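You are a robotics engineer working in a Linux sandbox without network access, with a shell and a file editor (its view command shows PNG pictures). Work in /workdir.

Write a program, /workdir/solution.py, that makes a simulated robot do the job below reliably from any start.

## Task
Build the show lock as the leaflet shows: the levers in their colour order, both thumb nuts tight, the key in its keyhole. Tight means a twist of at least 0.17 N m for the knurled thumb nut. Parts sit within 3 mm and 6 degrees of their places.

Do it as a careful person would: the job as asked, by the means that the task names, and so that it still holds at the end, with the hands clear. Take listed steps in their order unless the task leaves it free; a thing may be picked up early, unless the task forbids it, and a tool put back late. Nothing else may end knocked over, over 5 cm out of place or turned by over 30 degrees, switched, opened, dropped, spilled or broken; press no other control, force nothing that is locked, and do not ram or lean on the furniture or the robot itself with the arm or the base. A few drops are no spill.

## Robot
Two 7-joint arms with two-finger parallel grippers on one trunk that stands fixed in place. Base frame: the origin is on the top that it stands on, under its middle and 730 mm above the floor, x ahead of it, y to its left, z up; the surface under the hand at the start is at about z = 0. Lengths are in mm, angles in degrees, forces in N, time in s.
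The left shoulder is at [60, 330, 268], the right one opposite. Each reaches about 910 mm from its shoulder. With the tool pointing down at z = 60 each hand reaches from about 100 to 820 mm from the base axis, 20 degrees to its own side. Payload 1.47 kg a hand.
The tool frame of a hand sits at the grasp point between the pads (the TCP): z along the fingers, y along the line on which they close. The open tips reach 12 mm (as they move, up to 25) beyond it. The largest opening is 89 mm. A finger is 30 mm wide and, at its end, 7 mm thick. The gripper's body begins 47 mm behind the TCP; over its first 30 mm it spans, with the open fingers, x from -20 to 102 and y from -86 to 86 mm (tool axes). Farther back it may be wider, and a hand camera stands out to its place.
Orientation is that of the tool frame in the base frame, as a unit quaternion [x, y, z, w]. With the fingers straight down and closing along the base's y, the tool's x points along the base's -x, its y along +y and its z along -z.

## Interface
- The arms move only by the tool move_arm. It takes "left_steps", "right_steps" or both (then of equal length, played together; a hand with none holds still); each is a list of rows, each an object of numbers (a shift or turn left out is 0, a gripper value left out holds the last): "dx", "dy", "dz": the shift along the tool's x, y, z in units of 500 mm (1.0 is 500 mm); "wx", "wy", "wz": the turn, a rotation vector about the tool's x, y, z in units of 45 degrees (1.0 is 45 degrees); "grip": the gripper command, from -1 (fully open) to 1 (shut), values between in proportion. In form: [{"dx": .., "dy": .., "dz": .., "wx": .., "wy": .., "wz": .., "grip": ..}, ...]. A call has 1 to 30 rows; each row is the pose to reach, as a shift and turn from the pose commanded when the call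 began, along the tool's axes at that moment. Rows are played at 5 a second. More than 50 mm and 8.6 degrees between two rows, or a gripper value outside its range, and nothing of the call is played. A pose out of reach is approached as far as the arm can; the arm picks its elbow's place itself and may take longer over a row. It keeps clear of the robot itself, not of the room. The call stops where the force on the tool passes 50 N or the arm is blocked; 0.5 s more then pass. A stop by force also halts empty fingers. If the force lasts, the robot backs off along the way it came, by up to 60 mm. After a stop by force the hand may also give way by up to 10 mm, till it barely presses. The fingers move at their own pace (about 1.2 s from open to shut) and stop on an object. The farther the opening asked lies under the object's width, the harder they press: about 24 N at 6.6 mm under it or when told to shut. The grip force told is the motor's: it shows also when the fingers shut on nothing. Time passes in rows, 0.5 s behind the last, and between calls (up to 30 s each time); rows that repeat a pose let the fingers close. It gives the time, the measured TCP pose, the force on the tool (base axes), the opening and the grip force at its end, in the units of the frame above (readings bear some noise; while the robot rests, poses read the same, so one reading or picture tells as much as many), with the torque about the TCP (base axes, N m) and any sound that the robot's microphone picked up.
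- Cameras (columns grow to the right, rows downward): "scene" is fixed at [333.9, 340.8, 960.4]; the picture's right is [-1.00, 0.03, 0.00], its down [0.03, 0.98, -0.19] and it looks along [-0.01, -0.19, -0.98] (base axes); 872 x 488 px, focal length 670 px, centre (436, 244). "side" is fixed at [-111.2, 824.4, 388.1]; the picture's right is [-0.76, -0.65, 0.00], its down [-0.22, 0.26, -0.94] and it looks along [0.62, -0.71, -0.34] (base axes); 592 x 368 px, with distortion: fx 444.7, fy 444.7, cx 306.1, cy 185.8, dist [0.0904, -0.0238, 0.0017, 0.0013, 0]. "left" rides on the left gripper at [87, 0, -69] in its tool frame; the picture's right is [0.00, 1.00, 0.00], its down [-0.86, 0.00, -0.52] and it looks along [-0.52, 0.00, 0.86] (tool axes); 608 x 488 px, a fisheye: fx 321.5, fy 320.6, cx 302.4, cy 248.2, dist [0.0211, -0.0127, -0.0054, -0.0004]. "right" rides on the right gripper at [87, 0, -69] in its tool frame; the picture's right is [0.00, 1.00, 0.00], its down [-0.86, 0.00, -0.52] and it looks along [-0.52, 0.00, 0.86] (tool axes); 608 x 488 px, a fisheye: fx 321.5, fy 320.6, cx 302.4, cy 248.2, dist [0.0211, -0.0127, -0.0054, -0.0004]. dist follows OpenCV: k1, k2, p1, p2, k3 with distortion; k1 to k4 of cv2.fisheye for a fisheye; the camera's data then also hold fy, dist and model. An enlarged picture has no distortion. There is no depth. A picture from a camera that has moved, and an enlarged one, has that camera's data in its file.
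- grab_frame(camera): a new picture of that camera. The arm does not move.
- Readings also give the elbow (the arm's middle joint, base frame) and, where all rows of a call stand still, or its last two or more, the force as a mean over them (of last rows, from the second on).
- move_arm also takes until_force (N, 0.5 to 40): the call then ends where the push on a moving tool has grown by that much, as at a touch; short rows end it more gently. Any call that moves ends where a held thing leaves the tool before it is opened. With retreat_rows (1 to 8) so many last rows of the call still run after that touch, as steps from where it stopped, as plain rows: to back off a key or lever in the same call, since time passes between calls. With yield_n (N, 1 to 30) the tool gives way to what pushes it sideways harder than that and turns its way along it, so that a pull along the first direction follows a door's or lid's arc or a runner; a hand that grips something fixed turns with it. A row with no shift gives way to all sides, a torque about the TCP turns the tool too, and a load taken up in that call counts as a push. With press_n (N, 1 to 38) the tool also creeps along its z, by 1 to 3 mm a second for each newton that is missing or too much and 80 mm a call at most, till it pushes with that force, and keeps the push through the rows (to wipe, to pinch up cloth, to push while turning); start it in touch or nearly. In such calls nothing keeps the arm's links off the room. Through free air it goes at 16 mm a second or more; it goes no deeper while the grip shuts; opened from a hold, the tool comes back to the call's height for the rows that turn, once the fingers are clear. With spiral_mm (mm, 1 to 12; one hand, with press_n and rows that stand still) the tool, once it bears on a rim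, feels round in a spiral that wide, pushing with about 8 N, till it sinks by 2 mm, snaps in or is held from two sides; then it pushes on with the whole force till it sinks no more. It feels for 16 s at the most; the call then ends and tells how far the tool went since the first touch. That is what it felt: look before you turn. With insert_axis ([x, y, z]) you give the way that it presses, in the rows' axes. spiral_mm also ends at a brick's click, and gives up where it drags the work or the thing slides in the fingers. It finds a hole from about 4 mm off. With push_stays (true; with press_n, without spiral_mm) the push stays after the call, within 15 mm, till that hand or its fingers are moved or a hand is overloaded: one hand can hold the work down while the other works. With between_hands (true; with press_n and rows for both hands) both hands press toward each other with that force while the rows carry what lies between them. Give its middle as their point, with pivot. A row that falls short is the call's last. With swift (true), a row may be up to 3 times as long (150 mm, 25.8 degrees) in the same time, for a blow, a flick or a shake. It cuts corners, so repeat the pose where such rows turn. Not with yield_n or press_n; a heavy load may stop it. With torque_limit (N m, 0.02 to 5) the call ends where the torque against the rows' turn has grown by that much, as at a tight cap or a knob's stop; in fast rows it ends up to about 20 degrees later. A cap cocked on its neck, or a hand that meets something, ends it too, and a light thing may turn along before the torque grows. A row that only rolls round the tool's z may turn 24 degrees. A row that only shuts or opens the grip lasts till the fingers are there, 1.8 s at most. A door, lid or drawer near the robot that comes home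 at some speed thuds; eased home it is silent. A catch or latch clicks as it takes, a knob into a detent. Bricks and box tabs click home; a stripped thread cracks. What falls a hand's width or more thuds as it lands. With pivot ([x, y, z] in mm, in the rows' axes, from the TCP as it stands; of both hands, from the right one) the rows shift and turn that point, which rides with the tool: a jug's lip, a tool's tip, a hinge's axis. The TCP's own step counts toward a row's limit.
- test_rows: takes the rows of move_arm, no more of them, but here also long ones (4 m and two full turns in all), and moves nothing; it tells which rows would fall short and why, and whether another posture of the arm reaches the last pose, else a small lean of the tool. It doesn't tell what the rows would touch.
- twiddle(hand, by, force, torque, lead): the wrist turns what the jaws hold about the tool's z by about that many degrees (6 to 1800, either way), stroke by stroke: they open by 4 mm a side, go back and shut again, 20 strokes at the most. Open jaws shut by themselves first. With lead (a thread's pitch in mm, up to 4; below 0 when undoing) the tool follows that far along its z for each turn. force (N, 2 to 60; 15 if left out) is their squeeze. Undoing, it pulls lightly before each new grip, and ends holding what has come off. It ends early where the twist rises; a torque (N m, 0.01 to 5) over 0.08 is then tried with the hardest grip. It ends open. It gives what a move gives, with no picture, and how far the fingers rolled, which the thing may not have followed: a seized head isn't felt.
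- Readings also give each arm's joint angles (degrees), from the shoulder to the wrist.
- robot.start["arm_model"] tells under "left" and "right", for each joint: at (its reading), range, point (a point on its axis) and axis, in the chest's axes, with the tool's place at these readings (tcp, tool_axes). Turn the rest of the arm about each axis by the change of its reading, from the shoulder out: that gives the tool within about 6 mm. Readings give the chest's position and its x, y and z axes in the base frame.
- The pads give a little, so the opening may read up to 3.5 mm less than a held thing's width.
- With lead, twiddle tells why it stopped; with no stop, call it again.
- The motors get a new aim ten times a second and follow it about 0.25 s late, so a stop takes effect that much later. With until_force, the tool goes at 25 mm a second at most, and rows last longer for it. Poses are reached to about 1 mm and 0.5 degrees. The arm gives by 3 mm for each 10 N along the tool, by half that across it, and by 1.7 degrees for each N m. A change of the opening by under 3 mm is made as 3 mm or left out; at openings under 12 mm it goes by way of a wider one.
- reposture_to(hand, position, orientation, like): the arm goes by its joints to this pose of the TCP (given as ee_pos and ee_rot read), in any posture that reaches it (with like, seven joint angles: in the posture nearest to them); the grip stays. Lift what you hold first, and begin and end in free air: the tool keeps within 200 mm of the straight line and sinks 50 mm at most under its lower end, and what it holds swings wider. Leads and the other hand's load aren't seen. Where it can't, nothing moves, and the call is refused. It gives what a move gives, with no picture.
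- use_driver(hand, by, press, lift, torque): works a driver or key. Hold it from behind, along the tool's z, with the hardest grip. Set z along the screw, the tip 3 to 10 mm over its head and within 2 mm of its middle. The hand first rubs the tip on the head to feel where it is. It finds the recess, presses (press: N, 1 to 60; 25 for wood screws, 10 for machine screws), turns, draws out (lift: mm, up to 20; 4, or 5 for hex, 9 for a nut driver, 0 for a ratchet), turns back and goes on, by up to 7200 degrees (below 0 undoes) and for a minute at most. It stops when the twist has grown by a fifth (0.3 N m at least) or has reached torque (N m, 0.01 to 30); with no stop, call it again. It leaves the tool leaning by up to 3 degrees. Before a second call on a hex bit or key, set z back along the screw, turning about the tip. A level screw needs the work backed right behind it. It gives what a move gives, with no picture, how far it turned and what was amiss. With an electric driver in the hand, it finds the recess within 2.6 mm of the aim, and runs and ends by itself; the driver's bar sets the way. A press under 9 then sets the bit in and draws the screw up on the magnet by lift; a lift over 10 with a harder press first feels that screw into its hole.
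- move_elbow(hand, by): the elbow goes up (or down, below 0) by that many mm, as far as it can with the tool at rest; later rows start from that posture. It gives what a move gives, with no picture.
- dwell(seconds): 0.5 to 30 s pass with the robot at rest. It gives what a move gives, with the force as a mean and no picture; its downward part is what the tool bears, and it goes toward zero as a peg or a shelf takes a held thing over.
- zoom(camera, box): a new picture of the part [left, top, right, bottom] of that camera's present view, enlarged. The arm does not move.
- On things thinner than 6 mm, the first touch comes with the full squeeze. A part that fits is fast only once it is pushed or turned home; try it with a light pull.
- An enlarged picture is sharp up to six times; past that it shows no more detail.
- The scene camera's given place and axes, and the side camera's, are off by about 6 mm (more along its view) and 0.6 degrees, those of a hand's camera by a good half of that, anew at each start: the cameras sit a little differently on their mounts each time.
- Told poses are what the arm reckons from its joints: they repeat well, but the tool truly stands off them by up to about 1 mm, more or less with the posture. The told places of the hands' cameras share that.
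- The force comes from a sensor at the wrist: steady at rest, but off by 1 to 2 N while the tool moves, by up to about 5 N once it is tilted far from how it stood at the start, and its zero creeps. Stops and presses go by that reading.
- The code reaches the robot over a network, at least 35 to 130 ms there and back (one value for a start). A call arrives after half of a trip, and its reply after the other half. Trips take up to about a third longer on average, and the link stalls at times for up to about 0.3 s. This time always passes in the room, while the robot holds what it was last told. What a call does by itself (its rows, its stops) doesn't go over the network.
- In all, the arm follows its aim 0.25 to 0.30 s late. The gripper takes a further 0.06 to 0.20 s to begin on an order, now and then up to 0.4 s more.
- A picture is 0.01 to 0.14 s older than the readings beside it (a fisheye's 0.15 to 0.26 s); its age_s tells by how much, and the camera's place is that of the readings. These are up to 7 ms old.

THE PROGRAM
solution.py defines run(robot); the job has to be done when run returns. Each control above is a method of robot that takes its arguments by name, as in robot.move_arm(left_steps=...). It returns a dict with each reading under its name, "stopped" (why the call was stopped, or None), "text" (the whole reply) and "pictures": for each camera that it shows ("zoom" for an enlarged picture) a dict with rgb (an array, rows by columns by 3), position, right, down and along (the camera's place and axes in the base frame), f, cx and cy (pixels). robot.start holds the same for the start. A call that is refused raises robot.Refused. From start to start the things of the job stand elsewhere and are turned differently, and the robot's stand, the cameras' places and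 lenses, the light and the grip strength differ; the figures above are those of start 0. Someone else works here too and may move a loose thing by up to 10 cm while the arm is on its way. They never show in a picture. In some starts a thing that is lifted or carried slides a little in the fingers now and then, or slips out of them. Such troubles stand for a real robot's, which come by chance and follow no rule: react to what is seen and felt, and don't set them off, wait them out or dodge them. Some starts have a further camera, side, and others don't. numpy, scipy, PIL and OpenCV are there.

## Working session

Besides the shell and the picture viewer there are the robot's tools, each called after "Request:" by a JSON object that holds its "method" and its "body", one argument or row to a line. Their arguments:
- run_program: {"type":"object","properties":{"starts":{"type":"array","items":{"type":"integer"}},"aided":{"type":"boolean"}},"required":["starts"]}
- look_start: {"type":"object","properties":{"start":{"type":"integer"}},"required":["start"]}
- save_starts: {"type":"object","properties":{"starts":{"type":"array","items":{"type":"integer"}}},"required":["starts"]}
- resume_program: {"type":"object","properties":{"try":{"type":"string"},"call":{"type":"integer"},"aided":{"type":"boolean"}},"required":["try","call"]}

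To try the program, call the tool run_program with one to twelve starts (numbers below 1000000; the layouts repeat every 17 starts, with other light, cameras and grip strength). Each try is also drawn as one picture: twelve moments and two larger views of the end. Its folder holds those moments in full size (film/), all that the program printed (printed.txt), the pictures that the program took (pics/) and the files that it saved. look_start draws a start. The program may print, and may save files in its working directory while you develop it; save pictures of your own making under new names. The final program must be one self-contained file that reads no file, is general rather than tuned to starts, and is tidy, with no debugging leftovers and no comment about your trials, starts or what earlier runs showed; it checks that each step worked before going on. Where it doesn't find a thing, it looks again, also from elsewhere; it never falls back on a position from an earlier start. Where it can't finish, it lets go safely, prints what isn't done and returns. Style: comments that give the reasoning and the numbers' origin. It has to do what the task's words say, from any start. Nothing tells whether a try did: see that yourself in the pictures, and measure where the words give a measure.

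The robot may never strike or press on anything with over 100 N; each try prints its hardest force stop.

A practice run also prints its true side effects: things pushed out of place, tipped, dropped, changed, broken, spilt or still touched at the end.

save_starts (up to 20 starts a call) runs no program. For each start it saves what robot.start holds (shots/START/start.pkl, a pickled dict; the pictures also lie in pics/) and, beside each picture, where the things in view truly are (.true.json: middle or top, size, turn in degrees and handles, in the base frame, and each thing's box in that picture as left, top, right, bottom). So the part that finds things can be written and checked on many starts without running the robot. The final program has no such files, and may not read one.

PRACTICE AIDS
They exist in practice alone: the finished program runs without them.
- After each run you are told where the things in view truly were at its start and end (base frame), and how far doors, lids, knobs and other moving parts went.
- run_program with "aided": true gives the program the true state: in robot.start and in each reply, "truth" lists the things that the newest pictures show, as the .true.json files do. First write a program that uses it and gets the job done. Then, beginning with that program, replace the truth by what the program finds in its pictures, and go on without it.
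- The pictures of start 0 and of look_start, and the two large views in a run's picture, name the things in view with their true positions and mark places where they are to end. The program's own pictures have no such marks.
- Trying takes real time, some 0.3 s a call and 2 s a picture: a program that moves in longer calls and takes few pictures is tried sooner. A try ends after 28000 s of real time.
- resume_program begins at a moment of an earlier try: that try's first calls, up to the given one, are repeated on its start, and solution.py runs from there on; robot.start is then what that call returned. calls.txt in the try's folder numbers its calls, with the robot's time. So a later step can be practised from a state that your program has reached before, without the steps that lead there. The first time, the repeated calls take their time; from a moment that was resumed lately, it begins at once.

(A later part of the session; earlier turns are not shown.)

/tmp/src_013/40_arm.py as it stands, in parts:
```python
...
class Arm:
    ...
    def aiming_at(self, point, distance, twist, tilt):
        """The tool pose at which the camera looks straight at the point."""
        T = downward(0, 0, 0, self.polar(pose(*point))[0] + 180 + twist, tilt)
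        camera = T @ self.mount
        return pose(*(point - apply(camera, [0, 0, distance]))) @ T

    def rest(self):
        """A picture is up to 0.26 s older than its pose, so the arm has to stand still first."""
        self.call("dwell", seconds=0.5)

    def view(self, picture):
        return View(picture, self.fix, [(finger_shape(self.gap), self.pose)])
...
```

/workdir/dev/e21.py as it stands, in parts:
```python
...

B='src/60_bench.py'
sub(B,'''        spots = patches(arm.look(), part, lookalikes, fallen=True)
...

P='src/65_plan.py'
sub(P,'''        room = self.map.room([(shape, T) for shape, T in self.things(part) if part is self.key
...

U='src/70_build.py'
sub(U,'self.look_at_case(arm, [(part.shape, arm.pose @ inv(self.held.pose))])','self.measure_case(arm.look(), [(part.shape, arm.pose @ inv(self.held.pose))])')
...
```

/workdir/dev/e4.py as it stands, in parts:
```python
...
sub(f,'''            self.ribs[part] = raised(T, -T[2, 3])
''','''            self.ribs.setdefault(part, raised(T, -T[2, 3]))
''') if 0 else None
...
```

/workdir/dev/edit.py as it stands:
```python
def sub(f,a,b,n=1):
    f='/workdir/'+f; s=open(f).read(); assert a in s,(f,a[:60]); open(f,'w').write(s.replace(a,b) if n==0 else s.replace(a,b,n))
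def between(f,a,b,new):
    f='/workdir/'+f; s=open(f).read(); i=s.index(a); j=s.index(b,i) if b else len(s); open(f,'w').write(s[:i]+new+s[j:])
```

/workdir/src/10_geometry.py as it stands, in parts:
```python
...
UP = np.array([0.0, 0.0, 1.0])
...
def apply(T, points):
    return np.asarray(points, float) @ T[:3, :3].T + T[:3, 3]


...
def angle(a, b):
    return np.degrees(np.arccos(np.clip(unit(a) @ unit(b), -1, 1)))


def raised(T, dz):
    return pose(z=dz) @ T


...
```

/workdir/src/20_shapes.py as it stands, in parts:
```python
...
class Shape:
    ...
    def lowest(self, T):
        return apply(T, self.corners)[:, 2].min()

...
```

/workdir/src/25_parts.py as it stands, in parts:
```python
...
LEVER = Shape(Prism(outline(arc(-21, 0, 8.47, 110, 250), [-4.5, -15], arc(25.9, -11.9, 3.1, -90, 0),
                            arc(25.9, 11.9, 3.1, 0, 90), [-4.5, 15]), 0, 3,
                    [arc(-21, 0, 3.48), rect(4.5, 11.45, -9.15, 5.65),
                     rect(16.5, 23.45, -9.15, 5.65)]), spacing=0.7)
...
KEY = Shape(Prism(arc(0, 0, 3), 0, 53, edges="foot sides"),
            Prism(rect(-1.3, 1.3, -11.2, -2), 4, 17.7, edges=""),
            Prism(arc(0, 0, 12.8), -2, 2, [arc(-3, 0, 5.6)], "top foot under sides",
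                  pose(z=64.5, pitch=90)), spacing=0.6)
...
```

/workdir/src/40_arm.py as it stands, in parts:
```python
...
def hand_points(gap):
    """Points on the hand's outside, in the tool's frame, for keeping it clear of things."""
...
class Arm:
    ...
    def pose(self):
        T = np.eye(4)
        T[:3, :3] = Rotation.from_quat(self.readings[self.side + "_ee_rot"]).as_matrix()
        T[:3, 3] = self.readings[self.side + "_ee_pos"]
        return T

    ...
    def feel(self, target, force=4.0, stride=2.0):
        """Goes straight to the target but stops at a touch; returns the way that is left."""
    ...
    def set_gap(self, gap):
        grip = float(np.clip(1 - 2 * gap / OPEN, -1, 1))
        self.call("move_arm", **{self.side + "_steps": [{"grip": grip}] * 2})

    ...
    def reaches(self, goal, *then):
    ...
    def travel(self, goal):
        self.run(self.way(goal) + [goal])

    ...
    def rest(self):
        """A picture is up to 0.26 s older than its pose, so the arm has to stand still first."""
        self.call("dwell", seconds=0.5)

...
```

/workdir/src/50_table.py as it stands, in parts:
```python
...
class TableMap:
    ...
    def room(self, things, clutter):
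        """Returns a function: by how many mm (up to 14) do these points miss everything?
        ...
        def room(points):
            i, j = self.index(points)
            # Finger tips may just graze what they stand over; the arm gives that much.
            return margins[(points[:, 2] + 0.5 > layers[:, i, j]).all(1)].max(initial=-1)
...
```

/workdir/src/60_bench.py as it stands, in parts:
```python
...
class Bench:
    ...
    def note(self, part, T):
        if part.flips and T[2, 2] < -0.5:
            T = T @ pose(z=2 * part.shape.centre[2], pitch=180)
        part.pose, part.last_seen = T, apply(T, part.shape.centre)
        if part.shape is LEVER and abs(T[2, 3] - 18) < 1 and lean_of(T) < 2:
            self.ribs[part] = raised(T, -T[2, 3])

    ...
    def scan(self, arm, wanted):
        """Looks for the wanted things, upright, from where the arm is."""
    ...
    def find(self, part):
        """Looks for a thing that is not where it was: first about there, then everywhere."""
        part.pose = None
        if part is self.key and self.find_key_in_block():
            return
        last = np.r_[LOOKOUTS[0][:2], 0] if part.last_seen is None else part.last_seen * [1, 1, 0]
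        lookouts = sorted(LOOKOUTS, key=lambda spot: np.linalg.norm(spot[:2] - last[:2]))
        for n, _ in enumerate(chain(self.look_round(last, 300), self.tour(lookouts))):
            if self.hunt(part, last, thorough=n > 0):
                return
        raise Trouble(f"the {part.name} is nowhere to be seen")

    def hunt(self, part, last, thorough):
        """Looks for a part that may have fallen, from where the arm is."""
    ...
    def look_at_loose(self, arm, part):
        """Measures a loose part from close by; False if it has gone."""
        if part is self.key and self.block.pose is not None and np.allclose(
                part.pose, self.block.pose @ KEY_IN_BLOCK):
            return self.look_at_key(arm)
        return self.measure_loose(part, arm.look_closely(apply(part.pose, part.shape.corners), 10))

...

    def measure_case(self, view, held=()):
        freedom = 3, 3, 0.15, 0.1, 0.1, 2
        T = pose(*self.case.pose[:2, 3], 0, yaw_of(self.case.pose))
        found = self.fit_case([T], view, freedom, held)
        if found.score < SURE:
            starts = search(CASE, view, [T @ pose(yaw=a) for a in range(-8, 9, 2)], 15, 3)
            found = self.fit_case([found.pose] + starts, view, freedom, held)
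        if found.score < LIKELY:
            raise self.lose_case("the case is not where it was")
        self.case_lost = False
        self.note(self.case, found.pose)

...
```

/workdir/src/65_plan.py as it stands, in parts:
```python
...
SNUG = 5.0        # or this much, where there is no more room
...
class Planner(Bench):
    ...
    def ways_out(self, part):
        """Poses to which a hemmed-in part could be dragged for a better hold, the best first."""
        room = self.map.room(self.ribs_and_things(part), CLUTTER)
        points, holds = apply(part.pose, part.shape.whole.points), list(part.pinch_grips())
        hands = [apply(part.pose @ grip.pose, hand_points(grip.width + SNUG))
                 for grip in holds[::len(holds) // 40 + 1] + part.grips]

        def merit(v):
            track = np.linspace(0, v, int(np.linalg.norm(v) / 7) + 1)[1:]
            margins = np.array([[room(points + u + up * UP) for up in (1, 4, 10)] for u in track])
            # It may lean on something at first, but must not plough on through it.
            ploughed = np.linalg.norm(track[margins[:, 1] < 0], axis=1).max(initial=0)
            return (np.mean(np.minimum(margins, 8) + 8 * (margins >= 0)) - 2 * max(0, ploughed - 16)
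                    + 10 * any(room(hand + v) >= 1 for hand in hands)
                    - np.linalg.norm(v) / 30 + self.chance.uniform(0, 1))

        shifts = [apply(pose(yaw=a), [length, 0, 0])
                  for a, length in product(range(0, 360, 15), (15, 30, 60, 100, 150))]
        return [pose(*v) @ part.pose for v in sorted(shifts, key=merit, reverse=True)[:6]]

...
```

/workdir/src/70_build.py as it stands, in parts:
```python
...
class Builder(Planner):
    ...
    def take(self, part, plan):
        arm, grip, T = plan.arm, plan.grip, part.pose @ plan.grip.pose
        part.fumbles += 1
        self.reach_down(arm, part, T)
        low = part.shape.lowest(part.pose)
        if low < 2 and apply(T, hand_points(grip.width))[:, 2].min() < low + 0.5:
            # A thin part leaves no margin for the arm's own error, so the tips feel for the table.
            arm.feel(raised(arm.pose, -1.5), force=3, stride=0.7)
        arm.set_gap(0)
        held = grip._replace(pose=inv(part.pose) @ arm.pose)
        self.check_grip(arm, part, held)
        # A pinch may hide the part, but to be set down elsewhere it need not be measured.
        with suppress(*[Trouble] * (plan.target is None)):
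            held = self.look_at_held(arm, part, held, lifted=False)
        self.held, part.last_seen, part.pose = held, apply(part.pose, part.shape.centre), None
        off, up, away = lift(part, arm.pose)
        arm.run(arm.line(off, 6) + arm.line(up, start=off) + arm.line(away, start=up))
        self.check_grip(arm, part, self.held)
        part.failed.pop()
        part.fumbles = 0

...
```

```bash
cd /workdir; cat src/40_arm.py src/50_table.py
```

```text
# ---------------------------------------------------------------------------------------
# An arm with its gripper and camera
# ---------------------------------------------------------------------------------------

OPEN = 88.7
CARRY = 165.0       # TCP height at which any held part passes over the key, the tallest thing
ELBOW_ROOM = 240.0  # from this distance to its shoulder on, a hand can take any twist
SWUNG = [-150, 44, 121, 113, -37, 94, 33]  # joints of the left arm with its elbow behind it


def tip_reach(gap):
    """How far the finger tips reach beyond the TCP (felt on the table at these openings)."""
    return np.interp(gap, [0, 13, 22, 31, 40, 53, 67, OPEN],
                     [24.8, 25.5, 25.4, 25.0, 24.4, 22.8, 19.8, 12.0])


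def finger_shape(gap):
    """Both fingers in the tool's frame: a plate, and a narrower backing that ends short of it.

    They are drawn 0.7 mm too thick, because edges that sink into the soft pads mislead.
    """
    tip, y = tip_reach(gap), gap / 2
    return Shape(*(Prism(rect(-half, half, *sorted((side * near, side * far))), tip - 60, end, (), "")
                   for side in (1, -1)
                   for half, near, far, end in ((15.5, y - 0.7, y + 7.5, tip + 0.5),
                                                (8.5, y + 7, y + 14, tip - 6))))


@cache
def pad_points(gap):
    """Points just inside both fingers' plates, in the tool's frame."""
    return np.array([(x, side * (gap / 2 + out), tip_reach(gap) - up) for x, side, out, up
                     in product(np.arange(-15, 16, 2.5), (1, -1), (0.8, 5), np.arange(0, 40, 2.5))])


@cache
def hand_points(gap):
    """Points on the hand's outside, in the tool's frame, for keeping it clear of things."""
    tip, y = tip_reach(gap), gap / 2
    half = [(x, y + out, tip) for x in range(-15, 16, 3) for out in (0, 3.5, 7)]
    half += [(x, y + out, tip - up) for x in (-15, 15) for out in (0, 7) for up in range(4, 40, 5)]
    half += [(x, y + out, tip - 7) for x in range(-8, 9, 4) for out in (10, 13)]
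    half += [(x, y + 14, tip - 40) for x in (-14, 14)]
    half += [(0, y + 30, tip - 55), (0, y + 47, tip - 66)]
    half += [(x, b, z) for b in (0, 25, 48) for x, z in ((-20, -47), (24, -47))]
    half += [(x, b, z) for b in (0, 22) for x, z in ((-56, -76), (-56, -116), (68, -72),
                                                     (87, -57), (105, -66), (105, -100))]
    half += [(r * np.cos(a), r * np.sin(a), z) for a in np.linspace(0, np.pi, 5)
             for r, z in ((45, -130), (45, -190), (55, -250), (55, -310))]
    return np.vstack([half, np.multiply(half, [1, -1, 1])])


def eased(length, stride):
    """Shares of a way, row by row: speeding up and slowing down, no row longer than stride."""
    n = int(1.5 * length / stride) + 2
    u = np.arange(1, n + 1) / n
    return u * u * (3 - 2 * u)


class Arm:
    def __init__(self, robot, side, readings, table):
        self.robot, self.side, self.readings, self.table = robot, side, readings, table
        self.sign = 1 if side == "left" else -1
        # The right forearm passes over other people's things, so it must not come down low.
        self.most_tilt = 71 if side == "left" else 46
        self.shoulder = np.add(robot.start["arm_model"][side]["point"][0],
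                               robot.start["chest position"])
        self.lens = robot.start["pictures"][side]
        self.mount = inv(self.pose) @ View(self.lens).told
        self.fix, self.calibrated, self.stuck = np.eye(4), False, False
        self.short = []  # poses that tested as in reach, but were not

    # --- readings

    def call(self, name, **arguments):
        try:
            reply = getattr(self.robot, name)(**arguments)
        except self.robot.Refused as refusal:
            raise Trouble(f"{name} was refused: {refusal}") from refusal
        self.readings.update({k: v for k, v in reply.items() if k.startswith(("left_", "right_"))})
        return reply

    @property
    def pose(self):
        T = np.eye(4)
        T[:3, :3] = Rotation.from_quat(self.readings[self.side + "_ee_rot"]).as_matrix()
        T[:3, 3] = self.readings[self.side + "_ee_pos"]
        return T

    @property
    def gap(self):
        return self.readings[self.side + "_finger_gap"]

    @property
    def joints(self):
        return self.readings[self.side + "_joint angles"]

    # --- plain moves

    def rows(self, poses, start):
        rows, last = [], np.zeros(3)
        for T in poses:
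            v = between(start, T)
            other_way = v[3:] * (1 - 360 / (np.linalg.norm(v[3:]) + 1e-9))
            last = min(v[3:], other_way, key=lambda w: np.linalg.norm(w - last))
            rows.append(dict(zip(("dx", "dy", "dz", "wx", "wy", "wz"),
                                 np.r_[v[:3] / 500, last / 45].tolist())))
        return {self.side + "_steps": rows}

    def play(self, poses, within=6.0, **options):
        """Runs through the poses; returns why it was stopped, if it was."""
        for batch in (poses[i:i + 30] for i in range(0, len(poses), 30)):
            stopped = self.call("move_arm", **self.rows(batch, self.pose), **options)["stopped"]
            if stopped and "left the tool" in stopped:
                raise Trouble("the part has slipped out of the fingers")
            if stopped:
                return stopped
            if np.abs(between(self.pose, batch[-1])).max() > within:
                self.fall_short(batch[-1])
        return None

    def fall_short(self, goal):
        """Rows count from the pose commanded, so that has to come back to where the arm is."""
        self.stuck = True
        self.short.append(goal)
        self.call("move_arm", **self.rows(self.line(self.pose, start=goal), goal))
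        raise Trouble(f"the {self.side} arm has fallen short of its goal")

    def line(self, target, stride=30.0, start=None):
        start = self.pose if start is None else start
        v = between(start, target)
        length = max(np.linalg.norm(v[:3]), np.linalg.norm(v[3:]) * stride / 6)
        return [start @ step(v * s) for s in eased(length, stride)]

    def run(self, poses, within=6.0):
        if stopped := self.play(poses, within):
            raise Trouble(f"the {self.side} arm was stopped: {stopped}")

    def move(self, target, stride=30.0, within=6.0):
        self.run(self.line(target, stride) + [target] * 2, within)

    def settle(self, target):
        """The motors' aim comes in steps of 1 mm and 0.46 degrees; this finds the nearest."""
        if np.abs(between(self.pose, target)).max() > 2:
            self.move(target, 12, within=2.5)
        # More than two steps would only wind the aim up against whatever holds the arm back.
        given = 0
        while given < 2:
            shift, turn = (target - self.pose)[:3, 3], between(self.pose, target)[3:]
            shift *= np.abs(shift) > 0.55
            turn *= np.abs(turn) > 0.33
            if not shift.any() and not turn.any():
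                return
            self.run([pose(*shift) @ self.pose @ step(np.r_[0, 0, 0, turn])] * 3)
            given += np.abs([shift, turn]).max()

    def feel(self, target, force=4.0, stride=2.0):
        """Goes straight to the target but stops at a touch; returns the way that is left."""
        start = self.pose
        v = between(start, target)
        n = int(np.linalg.norm(v[:3]) / stride) + 1
        # Under a lighter touch than that, the arm gives by 0.3 mm for each newton.
        self.play([start @ step(v * k / n) for k in range(1, n + 1)] + [target],
                  within=3.5 + 0.3 * force, until_force=force)
        return between(self.pose, target)[:3] @ v[:3] / (np.linalg.norm(v[:3]) + 1e-9)

    def set_gap(self, gap):
        grip = float(np.clip(1 - 2 * gap / OPEN, -1, 1))
        self.call("move_arm", **{self.side + "_steps": [{"grip": grip}] * 2})

    # --- longer ways

    def polar(self, T):
        """Bearing and distance from the shoulder, height, the wrist's twist, and its lean."""
        dx, dy = T[:2, 3] - self.shoulder[:2]
        bearing, yaw = np.degrees(np.arctan2(dy, dx)), yaw_of(T) + 180
        lean = between(downward(*T[:3, 3], yaw), T)[3:]
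        return np.r_[bearing, np.hypot(dx, dy), T[2, 3], wrap(yaw - bearing - 180), lean]

    def from_polar(self, p):
        a = np.radians(p[0])
        x, y = self.shoulder[:2] + p[1] * np.array([np.cos(a), np.sin(a)])
        return downward(x, y, p[2], p[3] + p[0] + 180) @ step(np.r_[0, 0, 0, p[4:]])

    def way(self, goal):
        """Up, round the shoulder and down. The wrist never twists through its end stop."""
        a, b = self.polar(self.pose), self.polar(goal)
        joint = self.sign * self.joints[6]
        a[3] = joint + wrap(a[3] - joint)
        high = [np.maximum(p, np.r_[-999, ELBOW_ROOM, CARRY, [-999] * 4]) for p in (a, b)]
        # Farther to the side than this stand the camera's post and the other arm.
        ahead = [np.r_[np.clip(p[0], -68, 68), p[1:]] for p in high]
        corners = [a, high[0], *ahead, high[1], b]
        poses = []
        for p, q in zip(corners, corners[1:]):
            d = q - p
            turn = np.linalg.norm(np.r_[d[0] + d[3], d[4:]]) + np.linalg.norm(d[4:]) / 2
            length = max(np.linalg.norm([np.radians(d[0]) * max(p[1], q[1]), d[1], d[2]]), 5 * turn)
            if length > 0.5:
                poses += [self.from_polar(p + d * s) for s in eased(length, 38)]
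        return poses + [goal]

    def reaches(self, goal, *then):
        poses = self.way(goal)
        if any(self.table.in_leaflet(apply(T, hand_points(0))) for T in poses
               if np.abs(between(self.pose, T)).max() > 20):
            return False
        keep = np.unique(np.linspace(0, len(poses) - 1, 30 - len(then)).round().astype(int))
        try:
            reply = self.call("test_rows", **self.rows([poses[i] for i in keep] + list(then), self.pose))
        except Trouble:
            return False
        return "every row is in reach" in reply["text"]

    def travel(self, goal):
        self.run(self.way(goal) + [goal])

    def retire(self, bearing, swung=False):
        """Goes out into free air and sorts the joints there; the left shoulder may swing round."""
        twist = 0 if swung else np.clip(self.polar(self.pose)[3], -90, 90)
        T = self.from_polar([bearing, 400, 330, twist, 0, 0, 0])
        if self.reaches(T):
            self.travel(T)
        like = SWUNG if swung else [-self.sign * float(bearing), -20, 0, 120, 0, 75, self.sign * twist]
        self.call("reposture_to", hand=self.side, position=T[:3, 3].tolist(), like=like,
                  orientation=Rotation.from_matrix(T[:3, :3]).as_quat().tolist())
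        self.stuck = False

    def unwind(self):
        """Long ways can wind the shoulder's joints against each other, toward their stops."""
        if self.stuck or abs(self.joints[2]) > 40:
            self.retire(np.clip(self.polar(self.pose)[0], -40, 55))

    def strain(self, T):
        """A rough measure of how awkward a pose is; infinite if it is not worth testing."""
        wrist = apply(T, [0, 0, -300])[:2]
        own, other = (np.linalg.norm(wrist - self.shoulder[:2] * [1, side]) for side in (1, -1))
        # If the tool points far outward, the wrist flips over and the elbow drops.
        tilt, outward = 180 - lean_of(T), 90 - angle(T[:3, 2], (T[:3, 3] - self.shoulder) * [1, 1, 0])
        if (not 165 < own < 735 or other < 110 or tilt > self.most_tilt
                or outward > (40 if tilt < 46 else 15)):
            return np.inf
        twist = abs(self.polar(T)[3])
        short = sum(np.linalg.norm((T - U)[:2, 3]) < 25 and np.abs(between(T, U)[3:]).max() < 25
                    for U in self.short)
        return (max(0, ELBOW_ROOM - own) / 10 + max(0, own - 650) / 12 + max(0, 190 - other) / 15
                + max(0, twist - 140) / 10 + twist / 300 + 14 * short)

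    # --- seeing

    def aim(self, point, distance, twist, tilt, apart_from=None):
        """Takes the camera to where it looks straight at the point; False if it cannot.

        If another eye is given, the two have to look from directions 20 degrees apart.
        """
        T = downward(0, 0, 0, self.polar(pose(*point))[0] + 180 + twist, tilt)
        eye = point - distance * (T @ self.mount)[:3, 2]
        if apart_from is not None and angle(eye - point, apart_from - point) < 20:
            return False
        T = pose(*(eye - (T @ self.mount)[:3, 3])) @ T
        if not self.reaches(T):
            return False
        self.travel(T)
        self.rest()
        return True

    def rest(self):
        """A picture is up to 0.26 s older than its pose, so the arm has to stand still first."""
        self.call("dwell", seconds=0.5)

    def view(self, picture):
        return View(picture, self.fix, [(finger_shape(self.gap), self.pose)])

    def look(self):
        return self.view(self.call("grab_frame", camera=self.side)["pictures"][self.side])

    def look_closely(self, points, margin):
        """An enlarged picture that just holds the points, with a margin (mm) round them."""
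        lens = View(self.lens)
        lens.pose = self.pose @ self.mount @ self.fix
        height, width = lens.image.shape[:2]
        uv = np.clip(lens.project(points), 0, [width, height])
        margin *= self.lens["f"] / np.linalg.norm(points.mean(0) - lens.eye)
        half = np.clip(np.ptp(uv, axis=0).max() / 2 + margin, width / 12, height / 2)
        middle = np.clip((uv.min(0) + uv.max(0)) / 2, half, [width - half, height - half])
        box = np.r_[middle - half, middle + half].tolist()
        return self.view(self.call("zoom", camera=self.side, box=box)["pictures"]["zoom"])


# ---------------------------------------------------------------------------------------
# The table from above: where the hand has room, and where a part may be
# ---------------------------------------------------------------------------------------

def disc(size):
    return cv2.getStructuringElement(cv2.MORPH_ELLIPSE, (int(size), int(size)))


def opened(mask, size):
    return cv2.morphologyEx(mask.astype(np.uint8), cv2.MORPH_OPEN, np.ones((size, size))) > 0


def covered(view, uv, things, margin):
    """Which of these picture coordinates the things cover, with a margin in pixels."""
    mask = np.zeros(view.image.shape[:2], np.uint8)
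    for shape, T in things:
        for block in shape.blocks:
            cv2.fillConvexPoly(mask, cv2.convexHull(view.project(apply(T, block)).astype(np.int32)), 1)
    mask = cv2.dilate(mask, disc(2 * margin + 1))
    return cv2.remap(mask, uv.astype(np.float32), None, cv2.INTER_NEAREST) > 0


class TableMap:
    """A plan of the table in cells of a square millimetre."""

    def __init__(self, feet):
        self.grid = plan_grid(330, 150, 0, 430, 610, 1.0)
        self.free = np.zeros(self.grid.shape[:2], bool)
        self.whiteness = np.zeros(self.free.shape, np.int16)
        self.leaflet = np.zeros(self.free.shape)  # its height
        # How far each cell is from the robot's own feet. They hide and shade the mat round them.
        self.apart = np.min([np.linalg.norm(self.grid[..., :2] - centre, axis=2) - radius
                             for centre, radius in feet], axis=0)

    def add(self, view):
        """Wherever one picture shows the mat, nothing stands; paper is white in most of them."""
        uv = view.project(self.grid)
        rays = self.grid - view.eye
        good = view.covers(uv) & (np.hypot(rays[..., 0], rays[..., 1]) < -1.3 * rays[..., 2])
        good &= ~covered(view, uv, view.blockers, 6)
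        rgb, mat = view.colours(uv), mat_colour(view.image)
        self.free |= opened(coloured(rgb, mat, "mat") & good, 7)
        self.whiteness += good * (2 * coloured(rgb, mat, "steel") - 1)
        self.raise_leaflet()

    def raise_leaflet(self):
        """White paper beyond the parts is a leaflet, which rises 1.6 mm for each mm, up to 270 mm.

        Its upper half hangs over the mat, so there it counts for nothing that the mat was seen.
        """
        white = opened((self.whiteness > 0) & ~self.free & (self.grid[..., 0] > 450), 6)
        paper = np.cumsum(cv2.dilate(white.astype(np.uint8), np.ones((41, 1))), axis=1) > 0
        upper_half = np.cumsum(paper & ~self.free, axis=1) > 80
        self.leaflet = np.minimum(1.6 * np.cumsum(paper, axis=1), 270) * (~self.free | upper_half)

    def cells(self, points):
        return np.round(points[..., :2] - self.grid[0, 0, :2]).astype(np.int32)

    def index(self, points):
        return tuple(np.clip(self.cells(points)[:, ::-1], 0, np.array(self.free.shape) - 1).T)

    def on_mat(self, points):
        return self.free[self.index(points)].all()

    def in_leaflet(self, points):
        return (np.maximum(points[:, 2], 0) < self.leaflet[self.index(points)]).any()

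    def explain(self, shape, T):
        """What the pictures showed here is a known thing, which is drawn wherever it now is."""
        mask = np.zeros(self.free.shape, np.uint8)
        cv2.fillConvexPoly(mask, cv2.convexHull(self.cells(apply(T, shape.corners))), 1)
        mask = cv2.dilate(mask, disc(17)) > 0
        self.whiteness[mask] = 0
        if shape.lowest(T) < 5:
            self.free |= mask
        self.raise_leaflet()

    def room(self, things, clutter):
        """Returns a function: by how many mm (up to 14) do these points miss everything?

        clutter is the height assumed for whatever is neither mat nor known.
        """
        # To the left of the last of the mat, the table has ended.
        table = np.cumsum(self.free[::-1], axis=0)[::-1] > 0
        unknown = opened(table & ~self.free, 3) & (self.apart > 30)
        heights = np.select([self.apart < 0, self.leaflet > 0, unknown],
                            [999, self.leaflet, clutter]).astype(np.float32)
        for shape, T in things:
            for prism, block in zip(shape.prisms, shape.blocks):
                corners = apply(T, block)
                cells = self.cells(corners)
                upright = lean_of(T @ prism.frame) < 10
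                line = cells[len(cells) // 2:] if upright else cv2.convexHull(cells)
                layer = cv2.fillPoly(np.zeros_like(heights), [line], corners[:, 2].max())
                heights = np.maximum(heights, layer)
        margins = np.array([0, 1, 2, 4, 8, 14])
        layers = np.array([cv2.dilate(heights, disc(2 * m + 1)) for m in margins])

        def room(points):
            i, j = self.index(points)
            # Finger tips may just graze what they stand over; the arm gives that much.
            return margins[(points[:, 2] + 0.5 > layers[:, i, j]).all(1)].max(initial=-1)
        return room


def colour_mark(shape):
    """The point of an upright shape that the middle of its patch of colour shows."""
    return {CASE: (0, 0, 30), BLOCK: (0, 0, 30), COVER: (-4, 10, 16), LATCH: (10, 0, 12),
            BOLT: (6, 0, 12)}.get(shape, (0, 0, 0.6 * shape.high[2]))


def patches(view, part, lookalikes=(), fallen=False):
    """Places where the picture shows about as much of the part's colour as the part has.

    A fallen part may show much less of it, and lie on anything.
    """
    cell, half = 1.2, 0.8 * view.eye[2]
    grid = plan_grid(*view.eye[:2], part.rests[0] + colour_mark(part.shape)[2], half, half, cell)
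    uv = view.project(grid)
    seen = view.covers(uv) & (np.linalg.norm(grid[..., :2] - view.eye[:2], axis=2) < half)
    seen &= ~covered(view, uv, view.blockers, 6)
    rgb, mat = view.colours(uv), mat_colour(view.image)
    ground, wood = coloured(rgb, mat, "mat"), coloured(rgb, mat, "wood")
    mask = coloured(rgb, mat, part.colour) & ~ground & seen & ~covered(view, uv, lookalikes, 2)
    mask = cv2.morphologyEx(opened(mask, 2).astype(np.uint8), cv2.MORPH_CLOSE,
                            disc(7 if part.shape.radius > 35 and part.colour == "steel" else 3))
    # Things lie on the mat or on wooden rests; the leaflet's pictures do not.
    ground |= wood & (len(part.rests) > 1 or fallen)
    ground |= coloured(rgb, mat, "black") & fallen
    _, labels, stats, centres = cv2.connectedComponentsWithStats(mask)
    cut = set(labels[cv2.dilate((~seen).astype(np.uint8), disc(5)) > 0])
    least, most = np.multiply(part.patch, (0.3, 1.5) if fallen else 1) / cell ** 2
    found = []
    for label, (_, _, width, depth, count) in enumerate(stats):
        compact = max(width, depth) * cell < 2 * part.shape.radius + part.shape.high[2] + 4
        if label not in cut and compact and least < count < most:
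            spot = grid[0, 0] + np.r_[centres[label] * cell, 0]
            near = (np.linalg.norm(grid - spot, axis=2) < part.shape.radius + 25) & seen
            if ground[near].mean() > (0.15 if fallen else 0.3):
                found.append(spot)
    return sorted(found, key=lambda spot: np.linalg.norm(spot - view.eye))


def heed_colour(view, part, mat, spot):
    """Lets only edges by a lever's colour count, lest its shape be fitted to another lever."""
    if part.shape is LEVER:
        # Brightened, so that its shaded sides count too. Brass that mirrors the mat looks olive.
        names = ("brass", "olive") if part.colour == "brass" else (part.colour,)
        mask = opened(sum(coloured(1.8 * view.image, mat, name) for name in names), 2)
        margin = 2 * view.picture["f"] / np.linalg.norm(spot - view.eye)
        view.heeded = cv2.dilate(mask.astype(np.uint8), disc(2 * margin))
    return view


def yaw_step(shape):
    """Between turns so close together, the part's ends move by less than 3 mm."""
    return np.clip(150 / shape.radius, 2.5, 10)


def recognise(part, view, spot):
    """Tries the part upright, at every turn and resting height, about the spot of its colour."""
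    shape, mark, fits = part.shape, colour_mark(part.shape), []
    for rest in part.rests:
        # The cover may have slid half off its rest.
        leans = [(12, 0), (-12, 0), (0, 14), (0, -14)] if rest == 9 else [(0, 0)]
        poses = [pose(*view.along(spot, rest + mark[2]), yaw, *lean) @ inv(pose(*mark))
                 for yaw in np.arange(0, part.period or 1, yaw_step(shape)) for lean in leans]
        starts = search(shape, view, poses, 6 + 0.15 * shape.radius, 4)
        fits.append(best_fit(shape, starts, [view], lying_freedom(shape)))
    return max(fits, key=lambda f: f.score)


@cache
def attitudes(part, level):
    """Directions of the part that may point down, on level ground or else anywhere."""
    # A spiral spreads them evenly, 20 degrees apart.
    z, a = np.linspace(-1, 1, 101), 2.4 * np.arange(101)
    chosen = []
    for down in np.c_[np.sqrt(1 - z * z) * np.cos(a), np.sqrt(1 - z * z) * np.sin(a), z]:
        down = part.shape.settles(down) if level else down
        # Long things do not come to rest on end, nor the cover with its knob down.
        on_end = np.ptp(part.shape.corners @ down) > 75 or part.shape is COVER and down[2] > 0
        if not on_end and all(angle(apply(pose(yaw=turn), down), other) > 12
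                              for other in chosen for turn in part.turns):
            chosen.append(down)
    return chosen


def recognise_fallen(part, view, spot, known, level):
    """Tries the part in those attitudes, on whatever is known to be there."""
    shape, ray = part.shape, np.array([view.along(spot, z) for z in range(70, 0, -1)])
    floor = max(ray[other.contains(apply(inv(T), ray)), 2].max(initial=0) for other, T in known)
    poses = []
    for down in attitudes(part, level):
        T = shape.laid(pose(), down)
        centre = apply(T, shape.centre)
        poses += [pose(*view.along(spot, floor + centre[2]), yaw) @ pose(*-centre) @ T
                  for yaw in np.arange(0, 360, 1.5 * yaw_step(shape))]
    # Seen edge on it would fit any straight line; such poses are left to views from elsewhere.
    sizes = np.array([ConvexHull(view.project(apply(T, shape.corners))).volume for T in poses])
    poses = list(compress(poses, sizes > 0.4 * sizes.max()))
    starts = search(shape.whole, view, poses, 10 + 0.6 * shape.radius, 12)
    return best_fit(shape.whole, starts, [view], (9, 9, 9, 12, 12, 12), 3,
                    [thing for thing in known if thing[0] is not COVER])


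def lying_freedom(shape):
    """A thing at rest may have shifted and turned, but hardly risen or tipped."""
    if shape is COVER:
        return 9, 9, 9, 9, 9, 9
    return 9, 9, (5 if shape is CASE else 0.5), 0.3, 0.3, 9
```

```bash
cd /workdir; cat src/25_parts.py src/00_head.py; cat dev/drops.py; cat dev/edit.py
```

```text
# ---------------------------------------------------------------------------------------
# The lock. The case's frame: middle of its board on the table, x toward the notched wall
# ---------------------------------------------------------------------------------------

FLOOR, RIM, COVER_TOP, STUD_TOP = 22.7, 46.7, 50.75, 62.0
PIVOT, FOLLOWER_SEAT, KEYWAY = (-22, 2), (-45, 26), (2, -27)
STUDS = (-50, -32), (50, 19.5)


def case_shape():
    wall = outline([64, -9.6], [61.1, -9.6], arc(58.7, -40.7, 2.4, 0, -90),
                   arc(-58.7, -40.7, 2.4, -90, -180), arc(-58.7, 40.7, 2.4, 180, 90),
                   arc(58.7, 40.7, 2.4, 90, 0), arc(58.7, 40.7, 5.3, 0, 90),
                   arc(-58.7, 40.7, 5.3, 90, 180), arc(-58.7, -40.7, 5.3, 180, 270),
                   arc(58.7, -40.7, 5.3, 270, 360))
    fittings = [Prism(arc(*FOLLOWER_SEAT, 9.6), FLOOR, 26.2, [arc(*FOLLOWER_SEAT, 7.8)]),
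                Prism(outline(arc(*KEYWAY, 10.4, -72, 252), arc(*KEYWAY, 8.1, 247, -67)),
                      FLOOR, 26.7),
                Prism(arc(*PIVOT, 3), FLOOR, 44, edges=""),
                Prism(arc(*PIVOT, 1.85), FLOOR, 46.5)]
    fittings += [Prism(arc(4, y, 1.15), FLOOR, 32.9) for y in (27.4, 38.6)]
    for stud in STUDS:
        fittings += [Prism(arc(*stud, 4.7), FLOOR, 46.9),
                     Prism(arc(*stud, 3), FLOOR, STUD_TOP - 1.5, edges=""),
                     Prism(arc(*stud, 2), FLOOR, STUD_TOP)]
    return Shape(Prism(rect(-84.75, 84.75, -61.75, 61.75), 0, 19.05),
                 Prism(rect(-64, 64, -46, 46, 5.3), 19.05, FLOOR, edges="foot"),
                 Prism(wall, FLOOR, RIM), Prism(rect(61.1, 64, 13.6, 25.3), FLOOR, RIM),
                 *fittings, spacing=1.5)


CASE = case_shape()
LATCH = Shape(Prism(outline([-50.85, -5.9], [-46.2, -5.9], [-46.2, -2.93], [23.15, -2.93],
                            [23.15, 2.93], [-46.2, 2.93], [-46.2, 5.9], [-50.85, 5.9]), 0, 7.65),
              Prism(outline([23.15, -6.83], [50.8, -6.83], [50.8, -5], [40.8, 6.83], [23.15, 6.83]),
                    0, 19.6), spacing=0.7)
BOLT = Shape(Prism(outline([-55.6, -7.93], arc(-19.9, -9.93, 4.95, 156, 24), [18.25, -7.93],
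                           [18.25, 7.93], [-55.6, 7.93]),
                   0, 3.75, [rect(-47.17, -28.35, -3.48, 3.48, 3.47)]),
             Prism(rect(18.25, 55.57, -10.8, 10.8), 1.4, 20.35, edges="top foot"),
             Prism(rect(19, 55, -10, 10), 0, 1.4, edges=""),
             Prism(rect(-5, -0.93, -2.35, 2.35), 0, 21.25), spacing=0.8)
FOLLOWER = Shape(Prism(arc(0, 0, 6.83), 0.4, 9.45, edges="foot"),
                 Prism(outline(arc(0, 0, 9.47, -71.3, 71.3), arc(0, 11.1, 3.05, 0, 180),
                               arc(0, 0, 9.47, 108.7, 251.3), arc(0, -11.1, 3.05, 180, 360)),
                       9.45, 16.4, edges="top foot"),
                 Prism(arc(0, 0, 6.83), 16.4, 32, [rect(-4.07, 4.07, -4.07, 4.07)]), spacing=0.5)
SLEEVE = Shape(Prism(outline(arc(0, 0, 7.46, -72.1, 252.1), arc(0, 0, 3.82, 233, -53)), 0.2, 23.1,
                     edges="top foot"), spacing=0.4)
LEVER = Shape(Prism(outline(arc(-21, 0, 8.47, 110, 250), [-4.5, -15], arc(25.9, -11.9, 3.1, -90, 0),
                            arc(25.9, 11.9, 3.1, 0, 90), [-4.5, 15]), 0, 3,
                    [arc(-21, 0, 3.48), rect(4.5, 11.45, -9.15, 5.65),
                     rect(16.5, 23.45, -9.15, 5.65)]), spacing=0.7)
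COLLAR = Shape(Prism(arc(0, 0, 7.5), 0.4, 4.6, [arc(0, 0, 3.45)], "top foot"), spacing=0.4)
COVER = Shape(Prism(rect(-64, 64, -46, 46, 5.15), 0, 3.95,
                    [arc(*FOLLOWER_SEAT, 7.8), keyhole(*KEYWAY, 4.2, 5.1, 12.55),
                     *(arc(*stud, 3.72) for stud in STUDS)], "top foot"),
              Prism(arc(-4, 10, 7), 3.95, 18.6, edges=""),
              Prism(arc(-4, 10, 8.47), 18.6, 22.05, edges="top foot"))
NUT = Shape(Prism(arc(0, 0, 7), 0, 4, [arc(0, 0, 3.36)], ""),
            Prism(arc(0, 0, 12.04), 4, 12.5, [arc(0, 0, 3.36)]),
            Prism(arc(0, 0, 11.5), 12.5, 13, [arc(0, 0, 3.86)]), spacing=0.5)
KEY = Shape(Prism(arc(0, 0, 3), 0, 53, edges="foot sides"),
            Prism(rect(-1.3, 1.3, -11.2, -2), 4, 17.7, edges=""),
            Prism(arc(0, 0, 12.8), -2, 2, [arc(-3, 0, 5.6)], "top foot under sides",
                  pose(z=64.5, pitch=90)), spacing=0.6)

# What the parts wait on: the key in a block, each lever on a rib of the rack.
BLOCK = Shape(Prism(rect(-22, 22, -22, 22, 3.2), 0, 30, [keyhole(0, 3.85, 3.6, 3.65, 12.35)]),
              spacing=0.8)
KEY_IN_BLOCK = pose(0, 4.1, 6, roll=2)
RIB = Shape(Prism(rect(-42, 42, -30, 30), 0, 8), Prism(rect(-27, 27, -7, 7), 8, 18))


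"""Builds the show lock as its leaflet shows.

The hand cameras do all the seeing. Each thing has an edge model; colour says where to look,
and fitting the model to an enlarged picture says exactly where it is. The cameras are first
calibrated on the lock case. Before a part goes in, the part in the fingers and the case are
measured from the same spot, so that slips and the arm's own errors cancel. Every step is
checked by touch and by sight before the next begins.

Sizes were measured on close pictures of the parts, seats on the leaflet's view from above.
"""
from collections import Counter, namedtuple
from contextlib import suppress
from dataclasses import dataclass, field
from functools import cache, cached_property
from itertools import chain, compress, islice, product

import cv2
import numpy as np
from numpy.linalg import inv
from scipy.optimize import least_squares
from scipy.spatial import ConvexHull
from scipy.spatial.transform import Rotation


class Trouble(Exception):
    """A step did not work out; it may be worth another attempt."""


class OutOfReach(Trouble):
    """It will not work out as long as the case stands where it does."""



# ---- deliberate drops (debug only)
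_CASES=[(297,143),(277,305),(327,168),(220,153),(267,154),(314,161),(318,158),(173,157),(276,131),(284,137),(216,118),(355,130),(277,167),(242,117),(349,191),(264,111),(347,174)]
_DROPS={0:'red lift,green mid,purple lift',2:'blue lift,gold mid,key lift',
3:'red mid,gold lift,purple lift',4:'red lift,blue mid,green lift,key mid',
5:'blue lift,green lift,purple mid',9:'red lift,gold lift,green mid',
10:'blue mid,green lift,collar mid',12:'red lift,purple lift,key lift',
13:'red lift,gold mid,purple lift',16:'blue lift,green mid,key mid'}
ATTEMPTS=14
_todo=[None]
_insert=Builder.insert
def _dropping(s,arm,part,target):
    if _todo[0] is None:
        k=int(np.argmin([np.linalg.norm(s.case.pose[:2,3]-c) for c in _CASES])); _todo[0]=dict(d.split() for d in _DROPS.get(k,'').split(',') if d); log('layout',k,_todo[0])
    phase=_todo[0].pop(part.name.split()[0],None)
    if phase:
        tool=lambda h: s.case.pose@raised(target,h)@s.held.pose
        above=part.entry-target[2,3]; goal=tool(max(above+45,CARRY-20-tool(0)[2,3])); way=arm.way(goal)
        if phase=='mid': arm.run(way[:len(way)*4//10])
        if phase=='lift': arm.move(raised(arm.pose,-s.chance.uniform(0,1)*60)); arm.move(raised(arm.pose,0))
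        if phase=='case': arm.run(way); arm.move(tool(above+s.chance.uniform(15,50)))
        arm.rest(); _say('DROP',part.name,phase); log(_p(arm.pose@inv(s.held.pose)))
        arm.set_gap(s.held.width+(26 if part is s.key else 4)); arm.rest(); arm.set_gap(0)
        raise Trouble('the part has slipped out of the fingers')
    return _insert(s,arm,part,target)
Builder.insert=_dropping
_say0=_say
def _say(*a):
    log('PRINT',*a)
    if 'slipped out' not in str(a[0]): __import__('builtins').print(f'[{_NOW[0]:.0f}s]',*[str(x).replace('Another attempt is needed: ','! ') for x in a])
def sub(f,a,b,n=1):
    f='/workdir/'+f; s=open(f).read(); assert a in s,(f,a[:60]); open(f,'w').write(s.replace(a,b) if n==0 else s.replace(a,b,n))
def between(f,a,b,new):
    f='/workdir/'+f; s=open(f).read(); i=s.index(a); j=s.index(b,i) if b else len(s); open(f,'w').write(s[:i]+new+s[j:])
```

```bash
cd /workdir/dev; python3 - <<'EOF'
from edit import *
between('src/70_build.py',"        low = part.shape.lowest(part.pose)\n        if low < 2","        arm.set_gap(0)\n        held = grip",
'''        tips = apply(T, hand_points(grip.width))[:, 2].min() - part.shape.lowest(part.pose)
        if part.shape in (LEVER, KEY) and -1 < tips < 2:
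            # So thin a part leaves no margin for the arm's own error: the tips feel for its bed.
            arm.set_gap(grip.width + SNUG)
            arm.feel(raised(arm.pose, -1.5 - tips), force=3, stride=0.7)
''')
sub('src/60_bench.py',"            self.ribs[part] = raised(T, -T[2, 3])","            self.ribs.setdefault(part, raised(T, -T[2, 3]))")
between('src/65_plan.py',"            # It may lean on something at first","                    + 10 * any(room(hand",
'''            ploughed = np.linalg.norm(track[margins[:, 1] < 0], axis=1).max(initial=0)
            return (np.mean(np.minimum(margins, 8) + 8 * (margins >= 0))
                    - 2 * max(0, ploughed - leeway) - 20 * (margins[-1, 1] < 0)
''')
sub('src/65_plan.py',"""part.grips]

        def merit(v):""","""part.grips]
        # It may lean on something at first, but must not plough on through it.
        leeway = 16 * (room(points + 4 * UP) < 0)

        def merit(v):""")
sub('src/60_bench.py',"""            if self.hunt(part, last, thorough=n > 0):
                return
""","""            if self.hunt(part, last, thorough=n > 0):
                return self.review_neighbours(part)
""")
sub('src/60_bench.py',"""    def measure_case(self, view, held=()):""","""    def review_neighbours(self, part):
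        \"\"\"The same goes for loose parts. One that is not seen may only be hidden.\"\"\"
        for other in self.parts:
            T = other.pose
            near = T is not None and np.linalg.norm(other.last_seen - part.last_seen) < 70
            if near and other is not part and not other.seated:
                if not self.look_at_loose(self.active, other):
                    other.pose = None
                    self.scan(self.active, [other])
                    other.pose = T if other.pose is None else other.pose

    def measure_case(self, view, held=()):""")
between('src/40_arm.py',"        eye = point - distance * (T @ self.mount)[:3, 2]\n        if apart_from","        if not self.reaches(T):\n            return False\n        self.travel(T)\n        self.rest()",
'''        camera = T @ self.mount
        sight = camera[:3, 2]
        if apart_from is not None and angle(-sight, apart_from - point) < 20:
            return False
        fingers = apply(T, hand_points(0))[:, 2].min() - camera[2, 3]
        distance = max(distance, (TALLEST + 8 - point[2] - fingers) / -sight[2])
        T = pose(*(point - distance * sight - camera[:3, 3])) @ T
''')
sub('src/40_arm.py',"CARRY = 165.0       # TCP height at which any held part passes over the key, the tallest thing",
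"TALLEST = 84.0      # the key in its block\nCARRY = 165.0       # TCP height at which any held part passes over it")
EOF
cd ..; sed -n '/def aim/,/def rest/p' src/40_arm.py; cat dev/debug.py
```

```text
    def aim(self, point, distance, twist, tilt, apart_from=None):
        """Takes the camera to where it looks straight at the point; False if it cannot.

        If another eye is given, the two have to look from directions 20 degrees apart.
        """
        T = downward(0, 0, 0, self.polar(pose(*point))[0] + 180 + twist, tilt)
        camera = T @ self.mount
        sight = camera[:3, 2]
        if apart_from is not None and angle(-sight, apart_from - point) < 20:
            return False
        fingers = apply(T, hand_points(0))[:, 2].min() - camera[2, 3]
        distance = max(distance, (TALLEST + 8 - point[2] - fingers) / -sight[2])
        T = pose(*(point - distance * sight - camera[:3, 3])) @ T
        if not self.reaches(T):
            return False
        self.travel(T)
        self.rest()
        return True

    def rest(self):


# ======================= DEBUG (never in the final file) =======================
import pickle, time, traceback, sys, zlib, base64
from PIL import Image
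_T0=time.time(); _N=[0]; _LOG=open('log.txt','w'); _NOW=[0.0]
def log(*a):
    print(f'[{_NOW[0]:.0f}s c{_N[0]}]',*a,file=_LOG,flush=True)
_NAMES={v:k for k,v in list(globals().items()) if isinstance(v,Shape)}
def _name(s): return _NAMES.get(s) or [n+'w' for k,n in _NAMES.items() if vars(k).get('whole') is s][0]
def _p(T): return f'({T[0,3]:.1f},{T[1,3]:.1f},{T[2,3]:.1f} y{yaw_of(T):.1f} l{lean_of(T):.1f})' if T is not None else 'None'
def _overlay(v,shape,T,others,tag):
    im=v.picture['rgb'].copy(); m=v.shows(shape,T,others)
    for u in v.project(apply(T,shape.points[m])):
        if 1<u[0]<im.shape[1]-1 and 0<u[1]<im.shape[0]: im[int(u[1]),int(u[0])-1:int(u[0])+1]=(255,0,255)
    cv2.putText(im,tag,(4,16),0,.55,(255,255,0),1); Image.fromarray(im).save(f'o{_N[0]:04d}_{tag.split()[0]}.jpg',quality=88)
_depth=[0]
_fit,_best_fit,_recognise,_recognise_fallen=fit,best_fit,recognise,recognise_fallen
def _report(shape,f,views,others):
    view=views[-1]
    if _depth[0]==0:
        log('  fit',_name(shape),f'{f.score:.2f}',_p(f.pose)); _overlay(view,shape,f.pose,others,f'{_name(shape)} {f.score:.2f}')
def fit(shape,T,view,freedom,reach=2.5,others=(),**k):
    f=_fit(shape,T,view,freedom,reach,others,**k); _report(shape,f,view,others); return f
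def best_fit(shape,starts,view,freedom,reach=2.5,others=(),**k):
    _depth[0]+=1; f=_best_fit(shape,starts,view,freedom,reach,others,**k); _depth[0]-=1; _report(shape,f,view,others); return f
def recognise(part,view,spot,*a):
    _depth[0]+=1; f=_recognise(part,view,spot,*a); _depth[0]-=1
    log('  recognise',part.name,np.round(spot),f'{f.score:.2f}',_p(f.pose))
    return f
def recognise_fallen(part,view,spot,known,level):
    _depth[0]+=1; f=_recognise_fallen(part,view,spot,known,level); _depth[0]-=1
    log('fallen?',part.name,np.round(spot),level,f'{f.score:.2f}',_p(f.pose)); _overlay(view,part.shape.whole,f.pose,(),f'fallen{int(level)} {f.score:.2f}')
    return f
class _Robot:
    def __init__(s,r): s.r=r; s.start=r.start; s.Refused=r.Refused
    def __getattr__(s,name):
        def call(**k):
            try: rep=getattr(s.r,name)(**k)
            except s.r.Refused as e: log('  REFUSED',name,e); raise
            _N[0]+=1; _NOW[0]=rep.get('time_s',_NOW[0])
            if name=='test_rows':
                if 'every row is in reach' not in rep['text']: log('  test:',rep['text'][:110].replace('\n',' '))
            elif name not in('grab_frame','zoom','dwell','move_arm') or rep.get('stopped') or 'heard' in rep['text'] or 'sound' in rep['text']:
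                side='left' if 'left_steps' in k or k.get('hand')=='left' else 'right'
                extra=[l for l in rep['text'].split('\n') if not l.startswith(('left_','right_','time_s','chest','left joints','right joints'))]
                extra=' '.join(extra).replace("the force on the tool changed by as much as was asked; the commanded pose now lies on the row's","TOUCH")
                log('  ',name,{a:b for a,b in k.items() if 'steps' not in a},'|',extra[:330],rep.get(side+'_ee_pos'),'F',rep.get(side+'_wrist_force'),'M',rep.get(side+'_torque'),'gap',rep.get(side+'_finger_gap'))
            return rep
        return call
def _wrap(cls,name,show):
    f=getattr(cls,name)
    def g(self,*a,**k):
        try: r=f(self,*a,**k)
        except Trouble as e:
            if not getattr(e,'logged',0): e.logged=1; log(name,'TROUBLE',e)
            raise
        t=show(self,a,r)
        if t: log(name,t)
        return r
    setattr(cls,name,g)
_wrap(Bench,'calibrate',lambda s,a,r:f'{a[0].side} fix {np.round(between(np.eye(4),a[0].fix),2)} case {_p(s.case.pose)}')
_wrap(Bench,'look_at_held',lambda s,a,r:f'{a[1].name} change {np.round(between(r.pose,a[2].pose),2)} gap {a[0].gap}')
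_wrap(Planner,'plan_drag',lambda s,a,r:f'=== {a[0].name} {_p(a[0].pose)} to {_p(a[1])} '+('NONE' if r is None else f'{r.arm.side} cost {r.cost:.1f} {_p(a[0].pose@r.grip.pose)}'))
_wrap(Planner,'plan_slide',lambda s,a,r:'NONE' if r[0] is None else f'=== {r[0].arm.side} {_p(s.case.pose@r[0].grip.pose)} {np.round(r[1])}')
_wrap(Builder,'slide_case',lambda s,a,r:_p(s.case.pose))
_wrap(Arm,'fall_short',lambda s,a,r:'')
_wrap(Builder,'comb',lambda s,a,r:'done')
_wrap(Planner,'plan',lambda s,a,r:f'=== {a[0].name} {_p(a[0].pose)} NONE' if r is None else f'=== {a[0].name} {_p(a[0].pose)} {r.arm.side} cost {r.cost:.1f} gap {r.gap} pick {np.round(r.arm.polar(a[0].pose@r.grip.pose))} '+(f'RELAY w{r.grip.width}' if r.target is None else f'place {np.round(r.arm.polar(s.case.pose@r.target@r.grip.pose)[:4])}'))
_wrap(Planner,'free_place',lambda s,a,r:_p(r[0])+_p(r[1]))
_wrap(Builder,'inspect',lambda s,a,r:f'>>> {a[0].name} '+('None' if r is None else f'{np.round(misplacement(a[0],r),1)} {np.round(between(a[0].seat,r),1)}'))
_wrap(Builder,'install',lambda s,a,r:None)
_wrap(Bench,'find',lambda s,a,r:f'{a[0].name} {_p(a[0].pose)}')
_wrap(Bench,'confirm',lambda s,a,r:f'{a[0].name} {r} {_p(a[0].pose)}')
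_wrap(Bench,'find_case',lambda s,a,r:_p(s.case.pose))
_wrap(Builder,'recover',lambda s,a,r:'done')
_wrap(Arm,'feel',lambda s,a,r:f'left {r:.2f} off {np.round(between(s.pose,a[0]),2)} F {s.readings[s.side+"_wrist_force"]}')
_wrap(Arm,'travel',lambda s,a,r:f'{s.side} {np.round(s.polar(s.pose)[:4])} J {np.round(s.joints)} elbow {np.round(s.readings[s.side+"_elbow"])}')
_wrap(Arm,'settle',lambda s,a,r:f'{np.round(between(s.pose,a[0]),2)}')
def _all(s): return [s.case,s.block,*s.parts]
def _state(s):
    arms={a.side:{k:v for k,v in vars(a).items() if k not in('robot','readings','table')} for a in (s.left,s.right)}
    arms={a:{**d,'lens':{**d['lens'],'rgb':np.zeros_like(d['lens']['rgb'])}} for a,d in arms.items()}
    return dict(arms=arms,readings={k:v for k,v in s.left.readings.items() if k.startswith(('left_','right_'))},
        parts=[(p.pose,p.seated,p.last_seen) for p in _all(s)],ribs={_all(s).index(p):T for p,T in s.ribs.items()},
        map={k:v for k,v in vars(s.map).items() if k not in('grid','apart','leaflet')},active=s.active.side,done=[s.parts.index(p) for p in s.done],failed=[p.failed for p in s.parts])
def restore(robot,st):
    class R: start=None
    b=Builder.__new__(Builder); rd=st['readings']; init=Arm.__init__
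    def fake(a,r,side,readings,table): a.table=table; a.short=[]; a.stuck=False; a.most_tilt=71 if side=="left" else 46; vars(a).update(st['arms'][side]); a.robot=robot; a.readings=rd
    Arm.__init__=fake; R.start={'arm_model':{'left':{'point':[[60,330,0]]},'right':{'point':[[60,-330,0]]}}}; b.__init__(R); Arm.__init__=init
    b.active=getattr(b,st['active'])
    for p,(T,sd,ls) in zip(_all(b),st['parts']): p.pose,p.seated,p.last_seen=T,sd,ls
    b.ribs={_all(b)[i]:T for i,T in st['ribs'].items()}; vars(b.map).update({k:(v if v.shape==b.map.free.shape else v.repeat(2,0).repeat(2,1)) for k,v in st['map'].items() if k!='feet'})
    b.map.raise_leaflet()
    b.done=[b.parts[i] for i in st.get('done',[i for i,p in enumerate(b.parts) if p.seated])]
    return b
_install=Builder.install
def _inst(s,part):
    open(f'state_{_N[0]}_{part.name.split()[0]}.pkl','wb').write(zlib.compress(pickle.dumps(_state(s)))); return _install(s,part)
Builder.install=_inst
def resume(robot,blob,call):
    _N[0]=call; b=restore(robot,pickle.loads(zlib.decompress(base64.b64decode(blob)))); b.left.rest()
    return b
def _say(*a):
    log('PRINT',*a); __import__('builtins').print(f'[{_NOW[0]:.0f}s c{_N[0]}]',*a)
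print=lambda *a,**k: __import__('builtins').print(*a,**k) if k else _say(*a)
_run=run
def run(robot):
    np.set_printoptions(suppress=True,linewidth=200)
    try: _run(_Robot(robot))
    except Exception: log(traceback.format_exc()); print(traceback.format_exc()[-300:])
    print('real',round(time.time()-_T0),'s, cpu',round(time.process_time()))
```

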